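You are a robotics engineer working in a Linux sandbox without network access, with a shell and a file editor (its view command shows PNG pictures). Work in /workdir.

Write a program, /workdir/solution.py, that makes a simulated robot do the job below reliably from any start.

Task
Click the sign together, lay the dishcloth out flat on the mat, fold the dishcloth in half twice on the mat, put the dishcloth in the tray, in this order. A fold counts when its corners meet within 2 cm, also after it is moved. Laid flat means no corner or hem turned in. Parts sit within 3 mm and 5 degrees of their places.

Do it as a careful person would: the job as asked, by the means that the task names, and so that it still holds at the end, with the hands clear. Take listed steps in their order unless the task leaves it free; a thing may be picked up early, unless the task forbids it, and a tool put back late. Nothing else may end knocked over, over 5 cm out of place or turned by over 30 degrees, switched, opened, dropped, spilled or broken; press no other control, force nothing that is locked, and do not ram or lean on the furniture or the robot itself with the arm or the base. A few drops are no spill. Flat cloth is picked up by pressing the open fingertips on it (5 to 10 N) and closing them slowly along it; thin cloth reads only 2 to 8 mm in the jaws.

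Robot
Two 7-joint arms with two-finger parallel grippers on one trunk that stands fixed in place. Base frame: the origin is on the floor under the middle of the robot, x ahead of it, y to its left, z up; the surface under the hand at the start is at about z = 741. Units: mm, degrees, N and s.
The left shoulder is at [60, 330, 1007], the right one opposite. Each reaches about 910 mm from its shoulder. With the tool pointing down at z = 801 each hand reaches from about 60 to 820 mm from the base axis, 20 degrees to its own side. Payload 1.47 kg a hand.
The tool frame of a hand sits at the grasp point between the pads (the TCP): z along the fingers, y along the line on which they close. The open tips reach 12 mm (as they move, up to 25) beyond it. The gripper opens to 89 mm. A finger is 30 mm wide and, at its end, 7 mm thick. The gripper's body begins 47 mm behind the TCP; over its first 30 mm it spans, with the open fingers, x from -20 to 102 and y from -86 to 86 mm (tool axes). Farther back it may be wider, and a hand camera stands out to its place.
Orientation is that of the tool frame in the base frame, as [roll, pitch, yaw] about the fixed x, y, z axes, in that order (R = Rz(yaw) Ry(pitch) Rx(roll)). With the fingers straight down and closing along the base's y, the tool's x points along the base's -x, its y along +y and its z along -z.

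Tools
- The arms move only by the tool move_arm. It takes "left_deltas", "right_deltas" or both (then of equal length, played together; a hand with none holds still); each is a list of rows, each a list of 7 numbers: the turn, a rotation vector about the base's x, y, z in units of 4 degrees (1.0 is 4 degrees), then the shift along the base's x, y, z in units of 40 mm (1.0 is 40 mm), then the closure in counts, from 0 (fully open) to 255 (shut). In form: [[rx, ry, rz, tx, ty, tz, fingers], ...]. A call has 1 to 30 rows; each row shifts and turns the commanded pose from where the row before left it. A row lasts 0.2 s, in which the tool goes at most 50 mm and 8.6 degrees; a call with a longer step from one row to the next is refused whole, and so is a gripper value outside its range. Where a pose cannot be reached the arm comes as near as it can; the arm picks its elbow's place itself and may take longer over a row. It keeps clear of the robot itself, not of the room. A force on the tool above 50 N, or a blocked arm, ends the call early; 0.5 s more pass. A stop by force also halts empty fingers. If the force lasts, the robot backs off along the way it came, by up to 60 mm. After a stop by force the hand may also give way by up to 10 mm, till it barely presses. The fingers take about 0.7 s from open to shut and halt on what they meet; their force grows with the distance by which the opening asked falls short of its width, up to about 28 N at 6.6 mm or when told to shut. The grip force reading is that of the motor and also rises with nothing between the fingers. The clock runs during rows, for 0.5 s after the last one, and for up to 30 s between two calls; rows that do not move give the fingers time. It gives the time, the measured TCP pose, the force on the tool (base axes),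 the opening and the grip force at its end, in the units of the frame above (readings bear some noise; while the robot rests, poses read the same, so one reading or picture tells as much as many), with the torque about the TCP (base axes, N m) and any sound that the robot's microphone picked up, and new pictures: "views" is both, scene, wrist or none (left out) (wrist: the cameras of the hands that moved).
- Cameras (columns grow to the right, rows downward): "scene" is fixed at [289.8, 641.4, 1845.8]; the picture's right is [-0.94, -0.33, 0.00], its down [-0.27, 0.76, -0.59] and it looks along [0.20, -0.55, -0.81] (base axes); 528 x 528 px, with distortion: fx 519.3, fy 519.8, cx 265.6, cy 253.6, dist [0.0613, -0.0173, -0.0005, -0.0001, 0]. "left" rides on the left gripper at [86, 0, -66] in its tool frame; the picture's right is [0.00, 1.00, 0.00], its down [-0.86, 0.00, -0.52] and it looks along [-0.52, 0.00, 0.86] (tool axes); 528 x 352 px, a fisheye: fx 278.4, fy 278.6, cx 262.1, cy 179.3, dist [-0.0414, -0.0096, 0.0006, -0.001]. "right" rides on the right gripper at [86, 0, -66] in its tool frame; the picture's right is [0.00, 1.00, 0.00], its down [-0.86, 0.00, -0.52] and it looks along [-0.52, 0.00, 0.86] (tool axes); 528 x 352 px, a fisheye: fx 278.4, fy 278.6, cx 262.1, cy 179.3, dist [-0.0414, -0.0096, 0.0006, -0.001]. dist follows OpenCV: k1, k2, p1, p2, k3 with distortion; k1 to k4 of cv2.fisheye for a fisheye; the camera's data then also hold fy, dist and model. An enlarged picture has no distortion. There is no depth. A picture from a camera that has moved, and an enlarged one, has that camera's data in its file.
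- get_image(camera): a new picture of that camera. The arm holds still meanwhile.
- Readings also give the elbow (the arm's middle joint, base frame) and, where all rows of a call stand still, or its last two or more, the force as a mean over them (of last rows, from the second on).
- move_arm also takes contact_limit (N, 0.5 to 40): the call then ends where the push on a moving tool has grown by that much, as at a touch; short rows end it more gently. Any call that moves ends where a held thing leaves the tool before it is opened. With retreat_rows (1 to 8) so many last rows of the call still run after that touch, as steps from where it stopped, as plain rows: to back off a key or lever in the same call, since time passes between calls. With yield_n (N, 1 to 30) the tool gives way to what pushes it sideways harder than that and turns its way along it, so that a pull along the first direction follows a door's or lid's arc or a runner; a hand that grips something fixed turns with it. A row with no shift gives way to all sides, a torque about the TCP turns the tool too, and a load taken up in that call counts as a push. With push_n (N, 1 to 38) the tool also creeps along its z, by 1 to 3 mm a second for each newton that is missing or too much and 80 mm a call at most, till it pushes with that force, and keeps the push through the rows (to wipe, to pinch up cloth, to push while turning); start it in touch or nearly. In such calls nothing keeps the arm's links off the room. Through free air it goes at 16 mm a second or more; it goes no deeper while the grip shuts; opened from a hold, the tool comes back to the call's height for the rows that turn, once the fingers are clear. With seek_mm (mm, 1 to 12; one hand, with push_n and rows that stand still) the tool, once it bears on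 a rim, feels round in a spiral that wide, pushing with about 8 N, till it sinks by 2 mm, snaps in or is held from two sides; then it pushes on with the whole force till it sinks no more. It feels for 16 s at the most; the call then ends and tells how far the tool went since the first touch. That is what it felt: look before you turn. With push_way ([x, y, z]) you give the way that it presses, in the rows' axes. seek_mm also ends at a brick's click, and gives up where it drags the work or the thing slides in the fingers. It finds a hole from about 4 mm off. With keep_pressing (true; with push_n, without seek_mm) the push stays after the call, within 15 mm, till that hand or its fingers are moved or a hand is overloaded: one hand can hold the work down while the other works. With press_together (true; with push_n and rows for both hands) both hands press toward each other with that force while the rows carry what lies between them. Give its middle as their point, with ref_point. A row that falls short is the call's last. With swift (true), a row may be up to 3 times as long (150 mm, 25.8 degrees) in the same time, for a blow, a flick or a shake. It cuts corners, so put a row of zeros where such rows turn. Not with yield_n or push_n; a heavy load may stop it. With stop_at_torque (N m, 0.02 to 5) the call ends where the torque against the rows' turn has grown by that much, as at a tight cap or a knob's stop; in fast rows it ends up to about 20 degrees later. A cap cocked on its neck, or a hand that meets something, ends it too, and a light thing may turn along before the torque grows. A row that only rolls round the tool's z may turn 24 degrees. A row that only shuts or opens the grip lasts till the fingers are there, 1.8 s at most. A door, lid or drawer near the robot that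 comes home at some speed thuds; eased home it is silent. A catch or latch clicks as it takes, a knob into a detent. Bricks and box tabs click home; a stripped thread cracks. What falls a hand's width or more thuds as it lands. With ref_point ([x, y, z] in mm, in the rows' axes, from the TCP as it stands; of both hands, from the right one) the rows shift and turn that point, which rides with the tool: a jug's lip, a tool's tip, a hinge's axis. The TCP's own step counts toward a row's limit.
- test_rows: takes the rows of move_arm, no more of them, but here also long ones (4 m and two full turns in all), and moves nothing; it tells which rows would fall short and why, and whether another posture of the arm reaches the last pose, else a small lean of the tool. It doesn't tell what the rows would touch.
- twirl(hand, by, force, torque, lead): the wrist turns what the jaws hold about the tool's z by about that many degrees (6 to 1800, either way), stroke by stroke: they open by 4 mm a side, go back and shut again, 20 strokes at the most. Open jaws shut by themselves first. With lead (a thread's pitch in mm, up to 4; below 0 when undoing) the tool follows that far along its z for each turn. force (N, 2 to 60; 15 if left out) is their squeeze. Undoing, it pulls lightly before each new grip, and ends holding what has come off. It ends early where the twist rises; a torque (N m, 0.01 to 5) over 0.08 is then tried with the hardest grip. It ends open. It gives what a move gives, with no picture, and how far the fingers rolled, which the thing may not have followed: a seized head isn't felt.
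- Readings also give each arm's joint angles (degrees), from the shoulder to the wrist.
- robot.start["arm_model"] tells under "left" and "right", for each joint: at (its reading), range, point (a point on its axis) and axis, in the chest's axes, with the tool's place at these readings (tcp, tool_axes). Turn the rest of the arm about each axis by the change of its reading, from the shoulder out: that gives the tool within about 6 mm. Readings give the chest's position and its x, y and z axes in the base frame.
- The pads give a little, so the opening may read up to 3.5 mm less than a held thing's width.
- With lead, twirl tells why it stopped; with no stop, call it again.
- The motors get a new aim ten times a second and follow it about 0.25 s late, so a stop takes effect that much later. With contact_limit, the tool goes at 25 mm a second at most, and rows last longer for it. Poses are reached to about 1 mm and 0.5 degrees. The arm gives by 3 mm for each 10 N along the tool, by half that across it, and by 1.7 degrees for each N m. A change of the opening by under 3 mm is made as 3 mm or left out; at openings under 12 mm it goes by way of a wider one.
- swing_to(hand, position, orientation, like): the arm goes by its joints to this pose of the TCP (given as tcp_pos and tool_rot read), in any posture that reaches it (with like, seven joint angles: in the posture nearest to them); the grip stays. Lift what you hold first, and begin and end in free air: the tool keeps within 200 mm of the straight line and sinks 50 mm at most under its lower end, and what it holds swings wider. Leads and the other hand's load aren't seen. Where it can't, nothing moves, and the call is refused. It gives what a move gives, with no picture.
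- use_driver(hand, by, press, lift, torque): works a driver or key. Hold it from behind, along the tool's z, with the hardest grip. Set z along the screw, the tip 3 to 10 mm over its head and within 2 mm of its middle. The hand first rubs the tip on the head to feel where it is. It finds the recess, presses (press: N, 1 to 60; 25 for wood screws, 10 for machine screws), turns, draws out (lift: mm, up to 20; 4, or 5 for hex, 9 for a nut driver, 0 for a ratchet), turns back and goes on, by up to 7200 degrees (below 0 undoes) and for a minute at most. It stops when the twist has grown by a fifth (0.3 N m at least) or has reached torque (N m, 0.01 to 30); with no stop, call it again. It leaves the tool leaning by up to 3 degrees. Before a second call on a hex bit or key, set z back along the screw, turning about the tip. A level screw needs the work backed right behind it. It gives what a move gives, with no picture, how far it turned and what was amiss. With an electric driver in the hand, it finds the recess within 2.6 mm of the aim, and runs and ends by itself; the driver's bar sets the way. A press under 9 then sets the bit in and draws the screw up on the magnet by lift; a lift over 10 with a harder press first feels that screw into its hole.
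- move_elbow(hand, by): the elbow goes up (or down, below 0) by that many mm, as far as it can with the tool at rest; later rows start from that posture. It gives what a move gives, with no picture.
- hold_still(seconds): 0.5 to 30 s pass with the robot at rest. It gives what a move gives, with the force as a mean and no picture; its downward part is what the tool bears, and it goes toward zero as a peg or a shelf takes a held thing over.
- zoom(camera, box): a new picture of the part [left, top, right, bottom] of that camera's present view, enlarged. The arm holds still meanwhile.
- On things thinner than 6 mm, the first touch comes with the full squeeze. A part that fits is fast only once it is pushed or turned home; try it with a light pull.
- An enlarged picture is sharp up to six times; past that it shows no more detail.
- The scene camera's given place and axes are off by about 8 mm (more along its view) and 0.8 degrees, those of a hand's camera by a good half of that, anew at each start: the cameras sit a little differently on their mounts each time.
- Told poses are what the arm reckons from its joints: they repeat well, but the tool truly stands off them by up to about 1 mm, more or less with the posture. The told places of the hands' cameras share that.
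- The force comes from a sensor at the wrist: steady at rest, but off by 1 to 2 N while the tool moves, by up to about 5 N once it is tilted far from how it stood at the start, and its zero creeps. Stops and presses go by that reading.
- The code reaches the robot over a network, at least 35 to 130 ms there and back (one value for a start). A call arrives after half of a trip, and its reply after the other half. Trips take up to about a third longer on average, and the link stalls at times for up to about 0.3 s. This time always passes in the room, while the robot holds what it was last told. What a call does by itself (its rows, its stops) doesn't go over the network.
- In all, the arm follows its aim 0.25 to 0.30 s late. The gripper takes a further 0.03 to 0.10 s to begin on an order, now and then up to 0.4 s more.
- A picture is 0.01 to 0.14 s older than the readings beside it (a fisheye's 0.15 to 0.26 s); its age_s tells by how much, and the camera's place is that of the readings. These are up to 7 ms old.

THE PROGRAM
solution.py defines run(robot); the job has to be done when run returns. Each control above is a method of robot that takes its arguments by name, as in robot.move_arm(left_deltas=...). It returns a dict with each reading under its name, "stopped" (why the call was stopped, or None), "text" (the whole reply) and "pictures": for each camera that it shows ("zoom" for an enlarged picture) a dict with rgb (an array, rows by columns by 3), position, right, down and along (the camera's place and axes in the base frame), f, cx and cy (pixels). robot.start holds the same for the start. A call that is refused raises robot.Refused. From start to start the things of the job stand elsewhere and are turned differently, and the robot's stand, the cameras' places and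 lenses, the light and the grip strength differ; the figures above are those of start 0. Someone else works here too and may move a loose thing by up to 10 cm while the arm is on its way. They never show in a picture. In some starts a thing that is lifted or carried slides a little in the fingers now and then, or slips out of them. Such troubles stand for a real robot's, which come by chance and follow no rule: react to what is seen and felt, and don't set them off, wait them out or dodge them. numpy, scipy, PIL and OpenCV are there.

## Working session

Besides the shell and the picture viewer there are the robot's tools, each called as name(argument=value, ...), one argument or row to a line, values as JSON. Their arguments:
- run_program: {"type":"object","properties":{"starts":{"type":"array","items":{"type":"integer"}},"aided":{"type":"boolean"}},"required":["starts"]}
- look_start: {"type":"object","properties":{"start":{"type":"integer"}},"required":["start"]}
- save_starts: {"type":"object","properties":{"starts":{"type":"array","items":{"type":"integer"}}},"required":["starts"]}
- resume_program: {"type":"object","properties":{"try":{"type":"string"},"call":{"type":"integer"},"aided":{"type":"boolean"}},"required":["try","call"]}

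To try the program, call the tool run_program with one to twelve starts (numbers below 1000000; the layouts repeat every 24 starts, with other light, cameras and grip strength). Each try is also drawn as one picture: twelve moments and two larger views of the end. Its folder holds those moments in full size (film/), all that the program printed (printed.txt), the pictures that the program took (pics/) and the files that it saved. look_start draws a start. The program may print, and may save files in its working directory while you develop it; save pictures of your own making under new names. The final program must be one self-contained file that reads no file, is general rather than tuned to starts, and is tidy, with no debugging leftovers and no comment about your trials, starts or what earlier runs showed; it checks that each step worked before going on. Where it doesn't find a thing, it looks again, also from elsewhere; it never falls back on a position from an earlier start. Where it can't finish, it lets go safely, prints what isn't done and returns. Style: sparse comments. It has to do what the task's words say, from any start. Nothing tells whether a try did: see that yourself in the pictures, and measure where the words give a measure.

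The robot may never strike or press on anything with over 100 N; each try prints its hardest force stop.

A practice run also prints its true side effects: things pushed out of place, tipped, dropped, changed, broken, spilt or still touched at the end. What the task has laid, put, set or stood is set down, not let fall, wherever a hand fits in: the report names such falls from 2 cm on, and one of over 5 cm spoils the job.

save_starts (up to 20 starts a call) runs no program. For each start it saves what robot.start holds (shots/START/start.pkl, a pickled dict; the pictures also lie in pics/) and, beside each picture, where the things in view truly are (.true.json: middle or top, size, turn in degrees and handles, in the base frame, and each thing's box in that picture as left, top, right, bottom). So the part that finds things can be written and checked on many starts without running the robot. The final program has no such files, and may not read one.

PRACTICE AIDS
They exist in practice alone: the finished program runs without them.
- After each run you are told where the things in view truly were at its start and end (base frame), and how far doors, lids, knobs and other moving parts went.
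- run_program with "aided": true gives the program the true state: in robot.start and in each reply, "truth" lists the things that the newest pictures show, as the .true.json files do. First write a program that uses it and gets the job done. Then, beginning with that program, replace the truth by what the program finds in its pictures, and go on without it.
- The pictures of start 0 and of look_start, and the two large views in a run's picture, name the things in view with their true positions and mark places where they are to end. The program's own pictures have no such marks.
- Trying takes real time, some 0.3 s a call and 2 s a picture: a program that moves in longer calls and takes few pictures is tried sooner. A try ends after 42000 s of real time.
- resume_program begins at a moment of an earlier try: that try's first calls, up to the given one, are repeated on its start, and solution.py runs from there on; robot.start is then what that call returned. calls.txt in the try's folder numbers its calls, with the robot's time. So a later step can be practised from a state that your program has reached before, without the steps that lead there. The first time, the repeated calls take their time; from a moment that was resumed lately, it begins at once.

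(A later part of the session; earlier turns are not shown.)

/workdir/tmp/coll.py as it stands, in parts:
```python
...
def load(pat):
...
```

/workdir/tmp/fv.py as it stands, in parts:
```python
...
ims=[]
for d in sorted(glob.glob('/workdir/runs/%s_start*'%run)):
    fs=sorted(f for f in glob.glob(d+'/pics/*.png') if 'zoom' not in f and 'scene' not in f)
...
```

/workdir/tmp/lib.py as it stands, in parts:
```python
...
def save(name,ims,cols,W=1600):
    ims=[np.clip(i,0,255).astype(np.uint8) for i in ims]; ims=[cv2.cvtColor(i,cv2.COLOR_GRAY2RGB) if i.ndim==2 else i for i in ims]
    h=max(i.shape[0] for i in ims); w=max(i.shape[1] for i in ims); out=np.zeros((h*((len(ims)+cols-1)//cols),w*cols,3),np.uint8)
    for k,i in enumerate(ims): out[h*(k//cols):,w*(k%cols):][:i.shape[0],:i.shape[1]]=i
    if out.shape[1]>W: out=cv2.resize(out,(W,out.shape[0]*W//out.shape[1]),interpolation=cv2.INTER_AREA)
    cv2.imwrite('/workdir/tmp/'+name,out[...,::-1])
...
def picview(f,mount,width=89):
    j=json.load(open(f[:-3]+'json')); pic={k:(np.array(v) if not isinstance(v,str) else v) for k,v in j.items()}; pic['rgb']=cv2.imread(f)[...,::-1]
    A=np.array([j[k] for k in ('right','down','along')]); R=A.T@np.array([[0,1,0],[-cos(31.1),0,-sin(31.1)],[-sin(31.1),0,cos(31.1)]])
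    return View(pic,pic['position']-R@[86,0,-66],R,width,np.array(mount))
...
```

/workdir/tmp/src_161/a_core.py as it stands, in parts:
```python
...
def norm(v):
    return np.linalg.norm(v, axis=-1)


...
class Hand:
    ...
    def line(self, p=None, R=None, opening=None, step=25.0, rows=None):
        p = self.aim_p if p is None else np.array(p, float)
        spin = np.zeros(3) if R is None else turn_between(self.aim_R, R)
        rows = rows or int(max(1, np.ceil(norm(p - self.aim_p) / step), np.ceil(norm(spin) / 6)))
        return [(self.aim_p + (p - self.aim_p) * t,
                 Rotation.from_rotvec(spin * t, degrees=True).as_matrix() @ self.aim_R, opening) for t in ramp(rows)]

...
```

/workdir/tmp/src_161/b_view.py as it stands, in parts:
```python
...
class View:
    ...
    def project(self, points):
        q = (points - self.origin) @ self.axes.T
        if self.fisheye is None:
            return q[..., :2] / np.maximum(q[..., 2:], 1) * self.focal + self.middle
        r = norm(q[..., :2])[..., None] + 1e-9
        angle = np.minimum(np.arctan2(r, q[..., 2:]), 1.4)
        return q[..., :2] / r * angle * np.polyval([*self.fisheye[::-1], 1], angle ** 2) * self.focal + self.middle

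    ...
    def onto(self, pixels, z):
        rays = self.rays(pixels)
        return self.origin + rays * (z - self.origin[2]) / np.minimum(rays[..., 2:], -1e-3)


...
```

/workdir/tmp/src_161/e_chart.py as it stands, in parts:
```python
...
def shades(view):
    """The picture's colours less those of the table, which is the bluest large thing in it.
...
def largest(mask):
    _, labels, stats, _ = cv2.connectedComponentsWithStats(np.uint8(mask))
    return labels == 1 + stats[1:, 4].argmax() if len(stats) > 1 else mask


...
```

View /workdir/tmp/a.png

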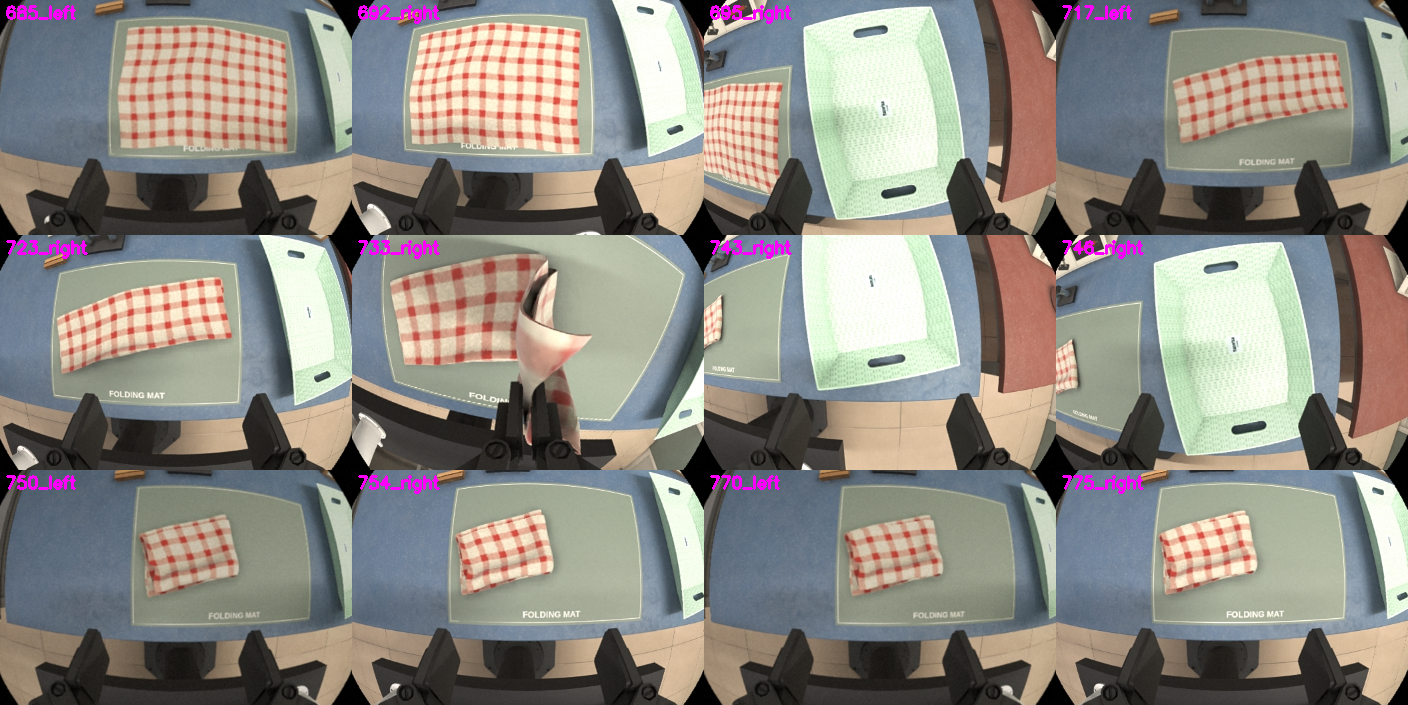

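View /workdir/tmp/b.png

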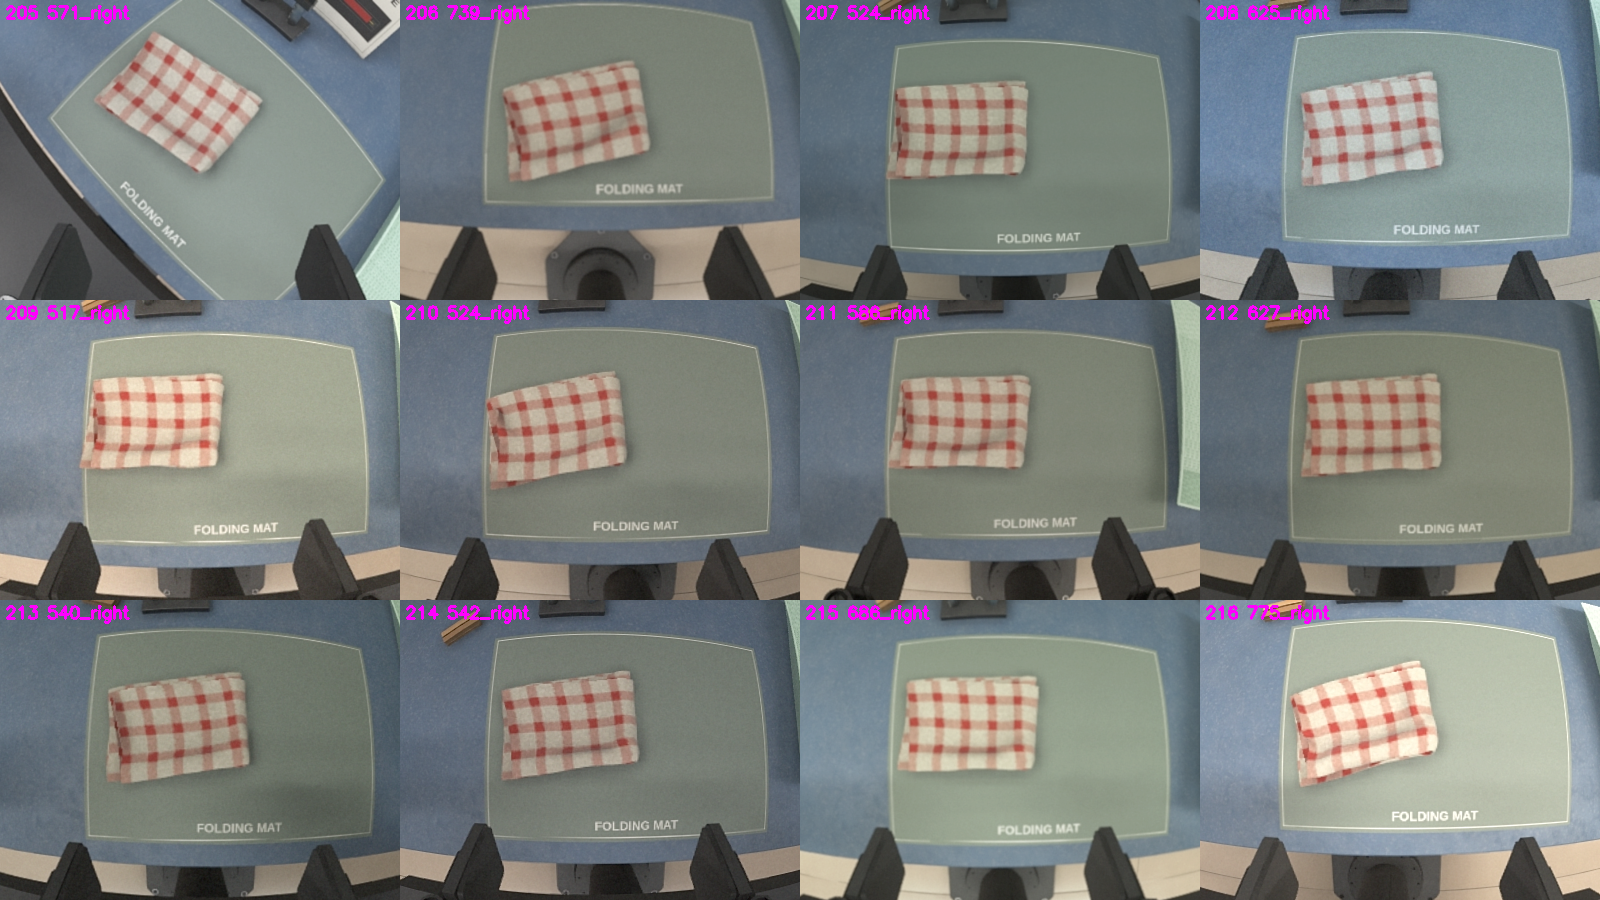

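View /workdir/tmp/c.png

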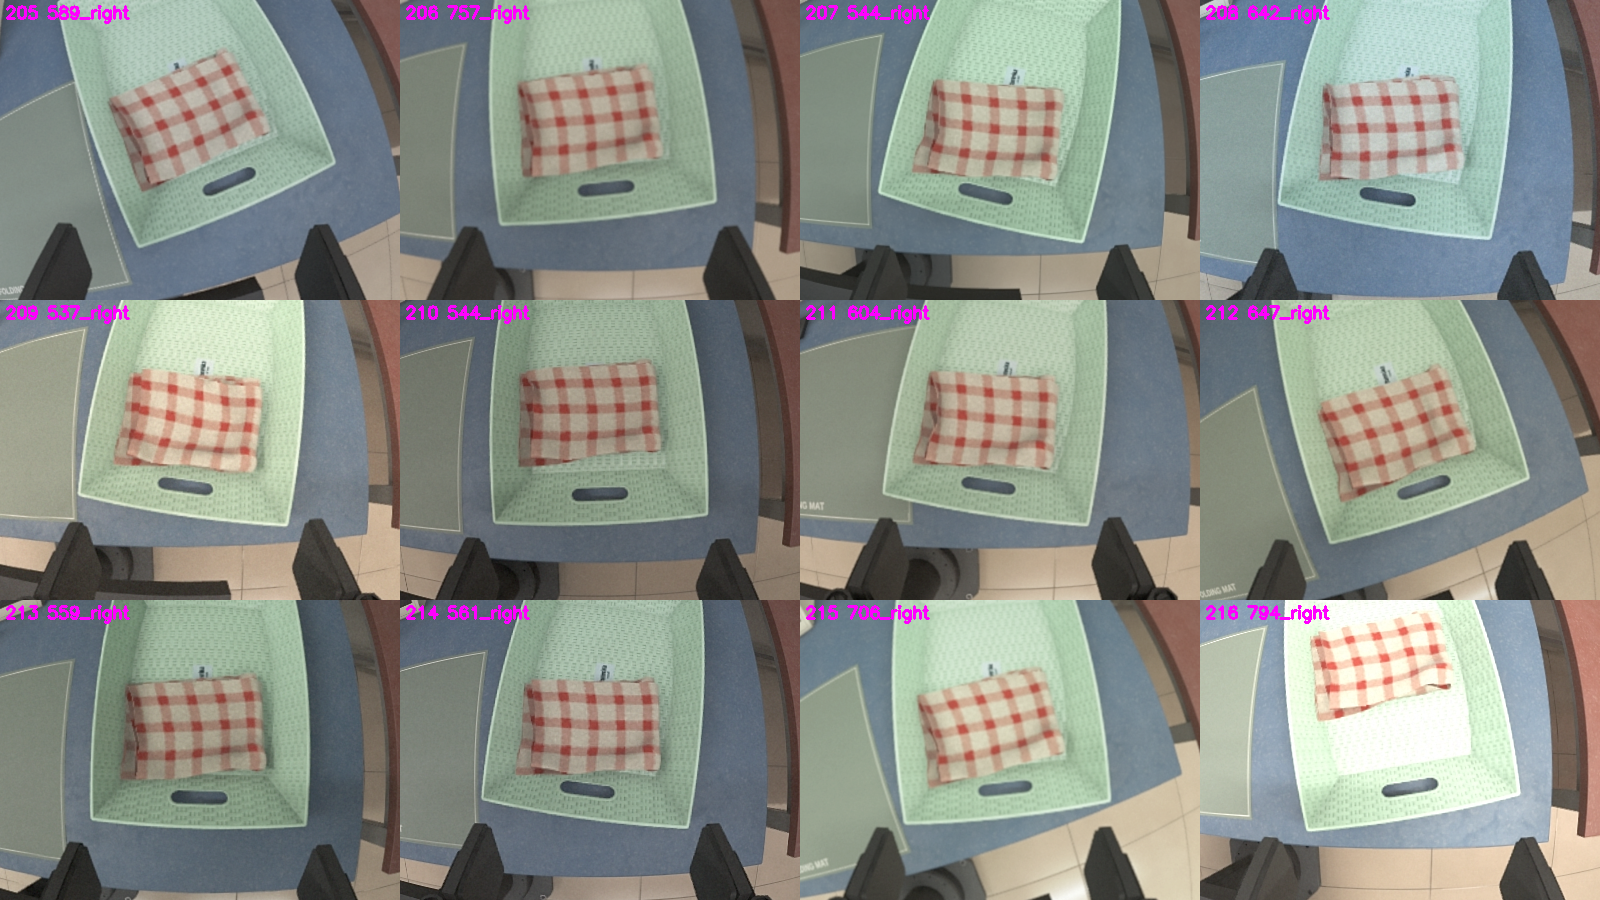

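```bash
cd /workdir; cat runs/161_start213/pics/559_right.json | head -c 900; echo; sed -n 1,30p tmp/lib.py | cut -c1-220
```

```text
{"position": [405.6, -487.0, 1130.6], "right": [0.0011, -1.0, -0.0042], "down": [-1.0, -0.0011, 0.0028], "along": [-0.0028, 0.0043, -1.0], "f": 278.4, "cx": 262.1, "cy": 179.3, "fy": 278.6, "dist": [-0.0414, -0.0096, 0.0006, -0.001], "model": "fisheye", "age_s": 0.246}
import glob,pickle
exec(''.join(open(f).read() for f in sorted(glob.glob('/workdir/src/[a-z]_*.py')))+open('/workdir/src/dbg.py').read())
class Fake:
    def __init__(s,n): s.start=pickle.load(open(f'/workdir/shots/{n}/start.pkl','rb'))
def survey(n):
    d=glob.glob(f'/workdir/runs/04[45]_start{n+24}/out.pkl')[0]; o=pickle.load(open(d,'rb'))
    T={}
    for t in o.pop('truth'): T.setdefault(t['name'],[]).append(t)
    return {k:View(*v) for k,v in o.items()},T
def save(name,ims,cols,W=1600):
    ims=[np.clip(i,0,255).astype(np.uint8) for i in ims]; ims=[cv2.cvtColor(i,cv2.COLOR_GRAY2RGB) if i.ndim==2 else i for i in ims]
    h=max(i.shape[0] for i in ims); w=max(i.shape[1] for i in ims); out=np.zeros((h*((len(ims)+cols-1)//cols),w*cols,3),np.uint8)
    for k,i in enumerate(ims): out[h*(k//cols):,w*(k%cols):][:i.shape[0],:i.shape[1]]=i
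    if out.shape[1]>W: out=cv2.resize(out,(W,out.shape[0]*W//out.shape[1]),interpolation=cv2.INTER_AREA)
    cv2.imwrite('/workdir/tmp/'+name,out[...,::-1])
def closeups(n):
    o=pickle.load(open(f'/workdir/runs/046_start{n}/out.pkl','rb')); return {k:View(*v) for k,v in o.items()}
def overlay(v,pieces,hidden=None,g=.6,sp=1.5):
    im=(255*(v.rgb/255)**g).astype(np.uint8).copy()
    pts,nr=outline(v,pieces,hidden or [],sp)
    for u in v.project(pts): cv2.circle(im,tuple((u*8).round().astype(int).tolist()),9,(255,255,0),-1,shift=3)
    return im
def dark(v): return -np.log(cv2.GaussianBlur(v.rgb[...,2],(0,0),.8)+12)
import json
def picview(f,mount,width=89):
    j=json.load(open(f[:-3]+'json')); pic={k:(np.array(v) if not isinstance(v,str) else v) for k,v in j.items()}; pic['rgb']=cv2.imread(f)[...,::-1]
    A=np.array([j[k] for k in ('right','down','along')]); R=A.T@np.array([[0,1,0],[-cos(31.1),0,-sin(31.1)],[-sin(31.1),0,cos(31.1)]])
    return View(pic,pic['position']-R@[86,0,-66],R,width,np.array(mount))
def unpack(t):
    pic=dict(t[0]); pic['rgb']=cv2.imdecode(pic['rgb'],1); return View(pic,*t[1:])
```

```bash
cd /workdir/tmp && cat > rect.py <<'P'
from lib import *
import sys
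run=sys.argv[1]; ims=[]
for d in sorted(glob.glob('/workdir/runs/%s_start*'%run)):
    fs=sorted(glob.glob(d+'/pics/*right.png'))[-2:]
    best=None
    for f in fs:
        v=picview(f,np.zeros(6)); c=shades(v); m=largest(cv2.morphologyEx(np.uint8(c[...,0]>0.3),cv2.MORPH_CLOSE,np.ones((25,25)))&(np.abs(np.indices(v.size).T[...,0]-264)<130)&(np.indices(v.size).T[...,1]<250))
        px=np.argwhere(m)[:,::-1].mean(0); s=norm(px-v.middle)
        if best is None or s<best[0]: best=s,v,v.onto(np.argwhere(m)[:,::-1],752)
    _,v,P=best; c=P.mean(0); S=2.5
    xs,ys=np.meshgrid(c[0]+100-np.arange(200*S)/S,c[1]+135-np.arange(100*S)/S,indexing='ij')
    im=cv2.remap(v.rgb,np.float32(v.project(np.dstack([xs,ys,xs*0+755]))),None,cv2.INTER_CUBIC).clip(0,255).astype(np.uint8).copy()
    cv2.line(im,(10,485),(10+int(20*S),485),(0,0,255),3); cv2.putText(im,d[-3:],(5,20),0,.7,(255,0,255),2); ims.append(im)
save('a.png',ims,6,1500)
P
rm -f a.png; python3 rect.py 161
```

```text
(no output)
```

View /workdir/tmp/a.png

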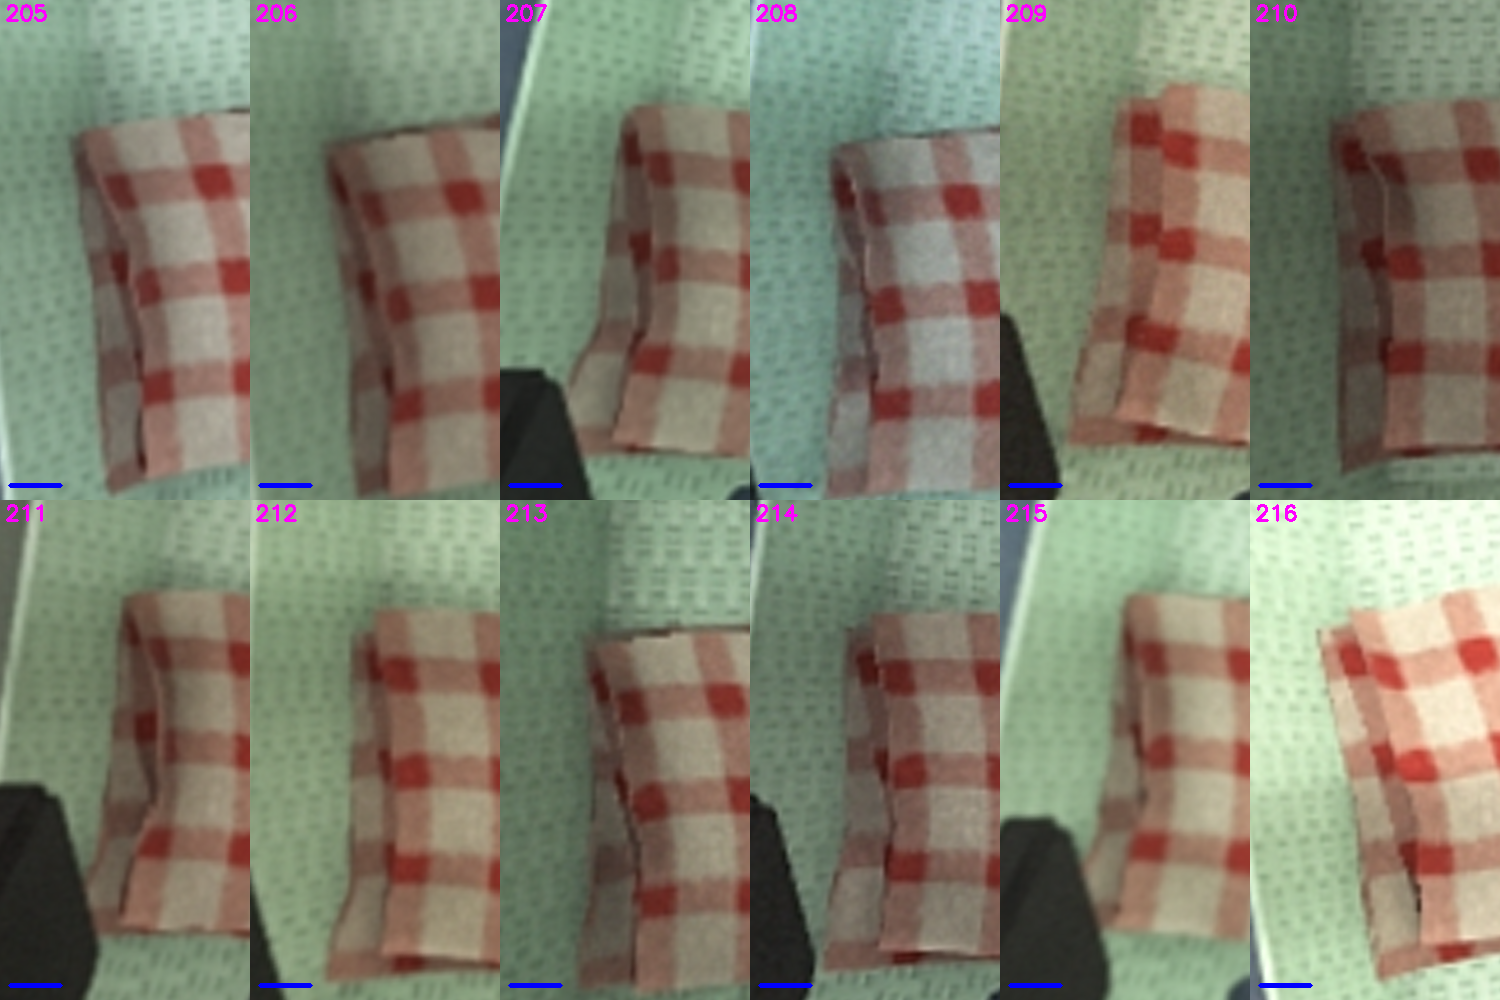

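```bash
cd /workdir; cat tmp/c5.py; python3 tmp/c5.py 160 | cut -c1-230; python3 tmp/c5.py 158 | cut -c1-230; sed -n 40,120p src/dbg.py | cut -c1-260; cat dev/e69.py
```

```text
import sys,glob,numpy as np
for r in sys.argv[1:]:
  for d in sorted(glob.glob('/workdir/runs/%s_start*'%r)):
    try: L=[l.split()[1:] for l in open(d+'/log.txt')]
    except OSError: continue
    g=lambda k,n=None:[w for w in L if w and w[0]==k and (n is None or len(w)==n)]
    def t(f):
        try: return f()
        except (IndexError,ValueError,SyntaxError): return '-'
    F=lambda a:str(a).replace(' ','')
    lay=lambda k:[w for w in g(k,3) if w[2][0]=='y'][-1]
    Q=[w for w in g('quarter') if 'SPREAD' in w]; T=[w for w in g('tray') if 'SPREAD' in w]
    print(d.split('start')[-1],t(lambda:g('CFG')[0][1].replace('=','')),t(lambda:''.join(g('pinch')[-1][1:])),t(lambda:''.join([w for w in g('strip') if 'yaw' in w][-1][-2:])),t(lambda:g('far')[-1][1][0]),'p'+t(lambda:g('top')[-1][1]),'sc',' '.join('%.0f/%.0f'%(float(w[1]),float(w[2])) for w in g('scoop')),
      'O',t(lambda:F(eval(lay('open')[1])[2])),'drag',t(lambda:int(lay('brushed')[2][1:])-int(lay('open')[2][1:])),'Q',t(lambda:F(eval(Q[0][-3])[1:])),t(lambda:Q[0][-1]),'>',t(lambda:Q[-1][-3]),t(lambda:Q[-1][-1]),'T',t(lambda:T[-1][-3]),t(lambda:T[-1][-1]),t(lambda:T[-1][1]))
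181 - [2.4,2.4] [0,-3][5,-5] r p15 sc 7/5 3/3 O [7,-14,18] drag 2 Q [[3,2,0],[7,-4,12]] 16 > [[0,-3,-2],[3,2,1],[5,-4,10]] 13 T [[-1,-2,-5],[3,-1,1],[-3,-9,4]] 12 m0.88
182 - [4.4,3.0] [1,-6][2,-7] r p0 sc 8/6 3/3 O [6,-8,13] drag 3 Q [[3,-3,2],[9,5,7]] 17 > [[0,-6,-1],[3,-3,2],[2,1,6]] 10 T [[0,-3,-5],[3,-3,0],[-5,-7,-2]] 10 m0.90
184 - [2.4,2.4] [-2,-4][5,-7] r p0 sc 7/5 6/3 O [10,-7,16] drag 0 Q [[2,0,1],[7,6,9]] 17 > [[-1,-4,-1],[2,0,1],[-1,0,8]] 10 T [[-1,-1,-4],[5,0,1],[-1,-2,1]] 8 m0.88
188 - [2.4,4.0] [-1,-5][5,-8] r p0 sc 8/6 4/4 O [6,-10,17] drag 2 Q [[0,-2,2],[9,8,10]] 18 > [[-1,-4,-2],[0,-3,1],[0,1,8]] 11 T [[-1,-3,-5],[3,-2,2],[-3,-4,3]] 8 m0.89
191 - [2.4,2.4] [-1,-5][4,-8] r p1 sc 8/6 4/4 O [6,-9,16] drag 2 Q [[0,-2,2],[8,8,8]] 18 > [[-1,-6,-1],[0,-2,2],[1,3,7]] 12 T [[-3,-3,-5],[2,0,1],[-4,-1,2]] 8 m0.87
192 - [2.2,2.2] [1,-5][5,-5] r p0 sc 9/4 6/3 O [12,-18,18] drag 0 Q [[5,-5,2],[11,-11,9]] 18 > [[0,-5,-2],[5,-6,1],[10,-11,5]] 16 T [[-2,-4,-7],[6,-1,-1],[-3,-6,-8]] 12 m0.91
194 - [2.9,2.4] [-1,-6][4,-7] r p58 sc 7/6 3/3 O [9,-7,15] drag 4 Q [[4,-2,2],[10,6,10]] 20 > [[-1,-5,-1],[3,-1,2],[3,2,9]] 13 T [[-2,-3,-5],[5,0,1],[-2,-1,2]] 9 m0.87
195 - [2.4,2.4] [-1,-3][5,-7] r p24 sc 9/6 3/3 O [9,-8,16] drag 1 Q [[0,-3,2],[10,8,11]] 20 > [[-1,-4,-1],[0,-4,2],[2,1,9]] 12 T [[-3,-3,-6],[1,-2,0],[-2,-2,2]] 8 m0.90
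196 - [3.8,2.4] [2,2][4,-6] r p0 sc 8/6 4/4 O [6,-6,16] drag 2 Q [[2,2,1],[6,7,11]] 14 > [[2,1,-1],[2,2,2],[0,3,11]] 12 T [[-1,0,-2],[0,-1,1],[-3,-3,6]] 9 m0.93
199 - [2.4,3.5] [-2,-4][6,-7] r p24 sc 6/6 4/3 O [15,-8,16] drag 0 Q [[8,-1,2],[14,-5,10]] 18 > [[-1,-5,-1],[8,0,2],[12,-3,10]] 17 T [[-2,-3,-6],[8,1,1],[3,-3,0]] 13 m0.87
200 - [2.8,2.8] [-1,-3][3,-5] r p0 sc 8/6 4/4 O [11,-19,18] drag 2 Q [[4,1,2],[11,2,14]] 19 > [[0,-4,-1],[4,1,2],[3,-3,11]] 13 T [[-1,-3,-5],[5,-5,-1],[3,-11,7]] 15 m0.89
204 - [2.3,3.1] [1,-5][3,-6] r p11 sc 10/10 4/3 O [5,-11,19] drag 23 Q [[-2,0,14],[-5,-4,15]] 18 > [[1,-4,-2],[0,2,8],[-6,-3,7]] 12 T [[-3,-4,-9],[12,0,7],[1,-5,6]] 22 m0.89
146 - [2.4,6.8] [-1,-3][2,-5] r p54 sc 6/5 6/3 O [14,-18,22] drag 16 Q [[14,-1,6],[14,-8,18]] 24 > [[-1,-3,-1],[13,-1,2],[13,-7,11]] 19 T [[-3,-3,-6],[11,3,0],[6,-3,0]] 16 m0.88
168 - [2.3,2.3] [-2,-1][5,-7] r p0 sc 8/6 6/3 O [8,-12,20] drag 11 Q [[5,2,1],[10,3,11]] 16 > [[-2,-1,-1],[4,2,1],[6,1,11]] 14 T [[-2,-4,-5],[1,-1,1],[-3,-9,8]] 14 m0.89
170 - [2.5,2.5] [0,-3][5,-5] r p59 sc 8/8 6/3 O [12,-16,20] drag 12 Q [[10,-2,1],[13,-4,12]] 18 > [[1,-3,-2],[8,-2,1],[1,-6,8]] 11 T [[-1,-4,-7],[9,-2,0],[-4,-7,-1]] 14 m0.90
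172 - [2.4,2.4] [2,-6][4,-6] r p0 sc 6/6 3/3 O [6,-6,14] drag 0 Q [[3,0,1],[5,-3,11]] 14 > [[1,-5,-1],[3,0,2],[4,-2,10]] 12 T [[-2,-2,-4],[4,-3,0],[3,-4,2]] 8 m0.93
173 - [2.4,3.1] [-2,-1][2,-6] r p0 sc 8/6 4/4 O [5,-10,19] drag 2 Q [[3,1,1],[9,10,9]] 18 > [[-2,-1,-1],[3,1,1],[0,3,8]] 10 T [[-2,-2,-3],[2,-2,1],[-3,-5,4]] 8 m0.92
174 - [2.4,2.4] [0,-5][4,-7] l p0 sc 9/7 8/3 O [6,-10,13] drag 25 Q [[1,-6,1],[6,-4,9]] 12 > [[1,-4,-2],[0,-5,1],[5,-5,9]] 12 T [[-1,-4,-8],[1,-4,0],[-2,-7,2]] 10 m0.88
175 - - - - p- sc  O - drag - Q - - > - - T - - -
176 - [2.5,2.5] [-1,-4][5,-6] r p0 sc 6/6 7/3 O [3,-12,18] drag 2 Q [[1,-1,2],[3,1,12]] 14 > [[0,-4,-1],[2,-1,2],[0,-1,11]] 12 T [[-2,-3,-6],[2,-2,1],[-4,-5,6]] 12 m0.89
177 - [2.4,3.6] [-2,-4][5,-7] r p0 sc 7/5 3/3 O [5,-16,19] drag 1 Q [[4,0,2],[4,-6,11]] 13 > [[0,-4,-1],[4,0,2],[2,-6,9]] 11 T [[-2,-3,-6],[4,-4,-1],[-3,-8,-1]] 9 m0.89
178 - [2.3,2.6] [0,-5][5,-8] r p0 sc 8/6 3/3 O [9,-11,15] drag 3 Q [[2,-6,1],[8,3,7]] 13 > [[0,-4,-2],[1,-6,1],[1,-2,7]] 9 T [[0,-7,-2],[-4,-12,2],[-6,-8,5]] 13 m0.86
179 - [2.3,2.3] [0,-2][4,29] l p0 sc 7/3 8/4 6/4 O [-7,-41,5] drag 26 Q [[-5,16,5],[-3,-21,3]] 38 > [[0,-2,-2],[-4,17,0],[-3,-20,4]] 37 T [[-2,-7,-5],[-9,7,17],[-19,2,7]] 27 m0.90
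180 - [2.4,2.4] [4,-6][3,-6] r p8 sc 8/6 3/3 O [8,-12,17] drag 2 Q [[4,-2,2],[11,4,10]] 16 > [[4,-6,-1],[3,-3,2],[2,-1,9]] 11 T [[0,-3,-6],[3,-1,1],[-4,-5,0]] 8 m0.89
    if cls is Card: R=R@turn(X,-t['tilt'])
    q=cls(np.zeros(3),R); q.place(np.array(t['centre'],float)-R[:,2]*q.height/2,R)
    if cls in (Foot,Frame) and q.p[2]<745: q.place(at(q.p,TABLE),R)
    return q
def true_scene(rig,T):
    M=np.array(T['mat'][0]['top']); F=at(M+[225,100,0],740)
    rig.parts=[Foot(F,turn(Z,-90))]+[true_part(t) for n in ('sign post','card frame','offer card','header clip') for t in T[n]]
    c=T['offer card'][0]; rig.fixtures['block']=[Box(at(np.array(c['centre'])-heading(c['yaw']+90)*1.5,TABLE+10),turn(Z,c['yaw']),(76,28,20))]
    t=T['show tray'][0]; rig.tray=Box(at(t['top'],772),turn(Z,t['yaw']+90),(412,280,64)); rig.fixtures['tray']=walls(rig.tray)
    t=T['leaflet'][0] if 'leaflet' in T else dict(centre=F+[185,30,0],yaw=-90)
    c=np.array(t['centre'],float); R=turn(Z,t['yaw'])
    rig.fixtures['leaflet']=[Box(at(c,873)+R@[0,s*46,0],R@turn(X,s*19),(420,10,282)) for s in (1,-1)]
    return M
_measure=measure; SHOTS=[]; KEEP=False; KEEP_HUNT=True; MUTE=None
def measure(rig,part,views,*a,**k):
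    p0,R0=part.centre,part.R; before=part.pose; s=_measure(rig,part,views,*a,**k)
    if KEEP: pickle.dump(dict(name=part.name,before=before,after=part.pose,held=bool(part.holder),a=a,k=k,screens=[(b.centre,b.R,b.half*2) for b in screens(rig,part)],views=[({**v.picture,'rgb':cv2.imencode('.png',v.picture['rgb'])[1]},v.p,v.R,v.width,v.mount)
    if MUTE is not None: MUTE.append(s)
    else: (dbg if s<.62 or norm(part.centre-p0)>3.5 else dbg2)('  meas m%d'%len(SHOTS),part.name,'sup %.2f'%s,part.centre.round(1),'d',(part.centre-p0).round(1),turn_between(R0,part.R).round(1))
    for v in views:
        im=(255*(v.rgb/255)**.7).astype(np.uint8); pts=np.vstack([outline(v,placed(m.look()[0],*m.pose),screens(rig,m),2)[0] for m in rig.parts if m.stands_on(part)])
        for u in v.project(pts): cv2.circle(im,tuple((u*8).round().astype(int).tolist()),11,(0,255,0),-1,shift=3)
        cv2.putText(im,'%d %s %.2f'%(len(LOG),part.name,s),(5,30),0,1,(255,0,255),2); cv2.imwrite('m%03d.jpg'%len(SHOTS),im[...,::-1]); SHOTS.append(0)
    return s
def all_truth(rig):
    T={}
    for r in [rig.robot.start]+LOG:
        for t in r.get('truth') or []: T.setdefault(t['name'],{})[tuple(np.round(np.array(t.get('centre',t.get('top')))/30)) if 'post' in t['name'] else 0]=t
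    return {k:list(v.values()) for k,v in T.items()}

def dbg2(*a): print('#%d'%len(LOG),*a,file=open('log.txt','a'))
def dbg(*a): dbg2(*a); QUIET or print('#%d'%len(LOG),*a)
QUIET=True
def _failed(self,*a):
    import traceback; dbg2('FAILED',*a,'<',' '.join(f.name for f in traceback.extract_stack()[-2:-7:-1])); Exception.__init__(self,*a)
Failed.__init__=_failed
_rec=recognise
def recognise(rig,part,eye):
    global MUTE
    MUTE=[]; ok=_rec(rig,part,eye); (dbg2 if ok else dbg)(' rec m%d'%len(SHOTS),part.name,ok,np.round(MUTE,2),part.centre.round()); MUTE=None
    return ok
def corners_true(rig,fresh=False):
    if fresh: rig.call('get_image',camera='scene')
    t=truth(rig,'dishcloth',False)
    return np.array(t[0]['own_corners'])[ORDER or [0,1,2,3]] if t else np.zeros((4,3))
def spread(C): return max(norm(a-c) for a in C for c in C)
def fmt(a): return str(np.round(a).astype(int).tolist()).replace(' ','')
ORDER=[]
def report(rig,cloth,tag):
    C=corners_true(rig,True); M=rig.mat[0]; head='%s m%.2f a%.2f yaw %.0f'%(tag,cloth.match,cloth.area/cloth.size.prod(),cloth.yaw)
    if not C.any(): return dbg(head)
    dbg2(tag,fmt(C-M))
    if tag in ('open','cover'):
        C0=np.array(truth(rig,'dishcloth',False)[0]['own_corners']); ORDER[:]=[int(((C0-C0.mean(0))@d).argmax()) for d in ((-1,-1,0),(-1,1,0),(1,1,0),(1,-1,0))]
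        err=max(min(norm(c[:2]-k[:2]) for k in cloth.corners) for c in C)
        return dbg(head,'at',fmt((cloth.p-M)[:2]),'warp %.0f err %.0f'%(cloth.warp,err),'w',fmt(cloth.widths))
    v=cloth.R[:,0]*np.sign(cloth.R[1,0]); u=np.cross(v,Z)*CFG['way']
    if tag=='strip': return dbg(head,'B-T left,right',fmt((C[0]-C[1])@np.array([u,v]).T),fmt((C[3]-C[2])@np.array([u,v]).T))
    dbg(head,fmt((C[[0,2,3]]-C[1])@np.array([u,v,Z]).T),'SPREAD %.0f'%spread(C))
def hung(rig,tag,u):
    C=corners_true(rig,True); w=[float(h.width) for h in rig.hands if h.opening==0]
    if not C.any(): return dbg(tag,w)
    if spread(C)>200: return dbg(tag,fmt((C[0]-C[1])@np.array([u,-Z]).T),fmt((C[3]-C[2])@np.array([u,-Z]).T),w)
    u=u*np.sign((truth(rig,'dishcloth',False)[0]['centre']-C.mean(0))@u); dbg(tag,fmt((C[[0,2,3]]-C[1])@np.array([u,-Z]).T),'S%.0f'%spread(C),w)
def recall(robot):
    p=[t for t in robot.start['truth'] if t['name']=='dishcloth'][0]['centre']
    for n in range(24):
        for f in __import__('glob').glob('/workdir/shots/%d/pics/*.true.json'%n):
            j=__import__('json').load(open(f)); j=j if isinstance(j,list) else next(v for v in j.values() if isinstance(v,list))
            if any(t['name']=='dishcloth' and norm(np.subtract(t['centre'],p))<2.5 for t in j):
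                rig=restore(robot,sorted(__import__('glob').glob('/workdir/states/%d.pkl'%(72+n)))[0]); fake_sign(rig); rig.layout=72+n; return rig
def keep(rig,name='state.pkl'):
    pickle.dump(dict(tray=(rig.tray.centre,rig.tray.R,rig.tray.half*2),mat=rig.mat,low=rig.low,high=rig.high,fixtures={k:[(b.centre,b.R,b.half*2) for b in v] for k,v in rig.fixtures.items()},parts=[(q.name,q.pose) for q in rig.parts],mounts=[h.eye.mount for h 
def restore(robot,path):
    st=pickle.load(open(path,'rb')); rig=Rig(robot); rig.mat,rig.low,rig.high=st['mat'],st['low'],st['high']
    rig.fixtures={k:[Box(*b) for b in v] for k,v in st['fixtures'].items()}
    if len(rig.fixtures['tray'])==1: rig.tray=rig.fixtures['tray'][0]
    else: rig.tray=Box(*st['tray'])
    rig.fixtures['tray']=walls(rig.tray)
    rig.parts=[{'foot':Foot,'post':Post,'frame':Frame,'card':Card,'clip':Clip}[n](*pose) for n,pose in st['parts']]
    for h,m in zip(rig.hands,st['mounts']): h.eye.mount,h.eye.landmark=m,at(rig.parts[0].p,TABLE)
def run(robot):
    global QUIET; c=CFG; QUIET=True
    rig=recall(robot); keep(rig); rig.left_to_do=collections.defaultdict(int,{"putting the cloth in the tray":0})
    line=[l for l in open('/workdir/dev/cfgs.txt') if l.startswith(('%d '%rig.layout,'* '))][0].split(' ',1)[1].strip(); dbg2('CFG',line)
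    c.update(eval('dict(%s)'%line))
    try: do_cloth(rig)
    except (Failed,Hopeless) as why: print('FAILED',why); peek(rig,'end')
```

```bash
cd /workdir && python3 - <<'P'
import json,glob
f=sorted(glob.glob('runs/160_start200/pics/*.true.json'))
print(len(f))
for g in (f[-1:] or sorted(glob.glob('shots/0/pics/*scene*.true.json'))):
    j=json.load(open(g)); j=j if isinstance(j,list) else next(v for v in j.values() if isinstance(v,list))
    print([t for t in j if t['name']=='dishcloth'])
P
grep -n "CFG=" src/dbg.py | cut -c1-300; grep -n "def laid" -A8 src/dbg.py | cut -c1-260; cat dev/cfgs.txt; ls runs/160_start200/pics | tail -12
```

```text
0
[{'name': 'dishcloth', 'centre': [458.0, 253.0, 739.0], 'corners': [[691.0, 315.0, 741.0], [316.0, 462.0, 741.0], [277.0, 180.0, 719.0], [592.0, 52.0, 742.0]], 'top_z': 744.0, 'own_corners': [[316.0, 462.0, 741.0], [273.0, 199.0, 674.0], [592.0, 52.0, 742.0], [691.0, 315.0, 741.0]], 'lies_open': 1.0, 'box': [141, 292, 339, 509]}]
124:CFG=dict(up=1,Hs=130,ln=-22,film=0,snap=0,hd=0,iron=8,w0=45,pn=6,bite=25,sh=3.5,zb=7,d1=17,pull=0,way=-1,H=105,dx=62,gx=65,px=530,al=12,v=12,so=-3)
139:def laid(rig,tag,u,v):
140-    C=corners_true(rig,True)
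141-    if not C.any(): return dbg(tag)
142-    dbg(tag,fmt((C[[0,2,3]]-C[1])@np.array([u,v,Z]).T),'y%.0f'%(C[1]-rig.mat[0])[1])
143-def QUIETLY(f,*a):
144-    global QUIET
145-    q,QUIET=QUIET,True; f(*a); QUIET=q
146-def sign_report(rig):
147-    T=rig.call('get_image',camera='scene').get('truth') or []
72 H=110,Hs=125
75 H=110,Hs=125
76 H=110,Hs=125
77 H=110,Hs=125
78 H=100,Hs=135,ln=-18
79 H=100,Hs=135,ln=-18
80 H=100,Hs=135,ln=-18
82 H=100,Hs=135,ln=-18
85 H=80,Hs=80
86 H=80,Hs=80
94 H=80,Hs=80
95 H=80,Hs=80
625_scene.json
625_scene.png
629_scene.json
629_scene.png
637_right.json
637_right.png
640_right.json
640_right.png
641_scene.json
641_scene.png
642_zoom.json
642_zoom.png
```

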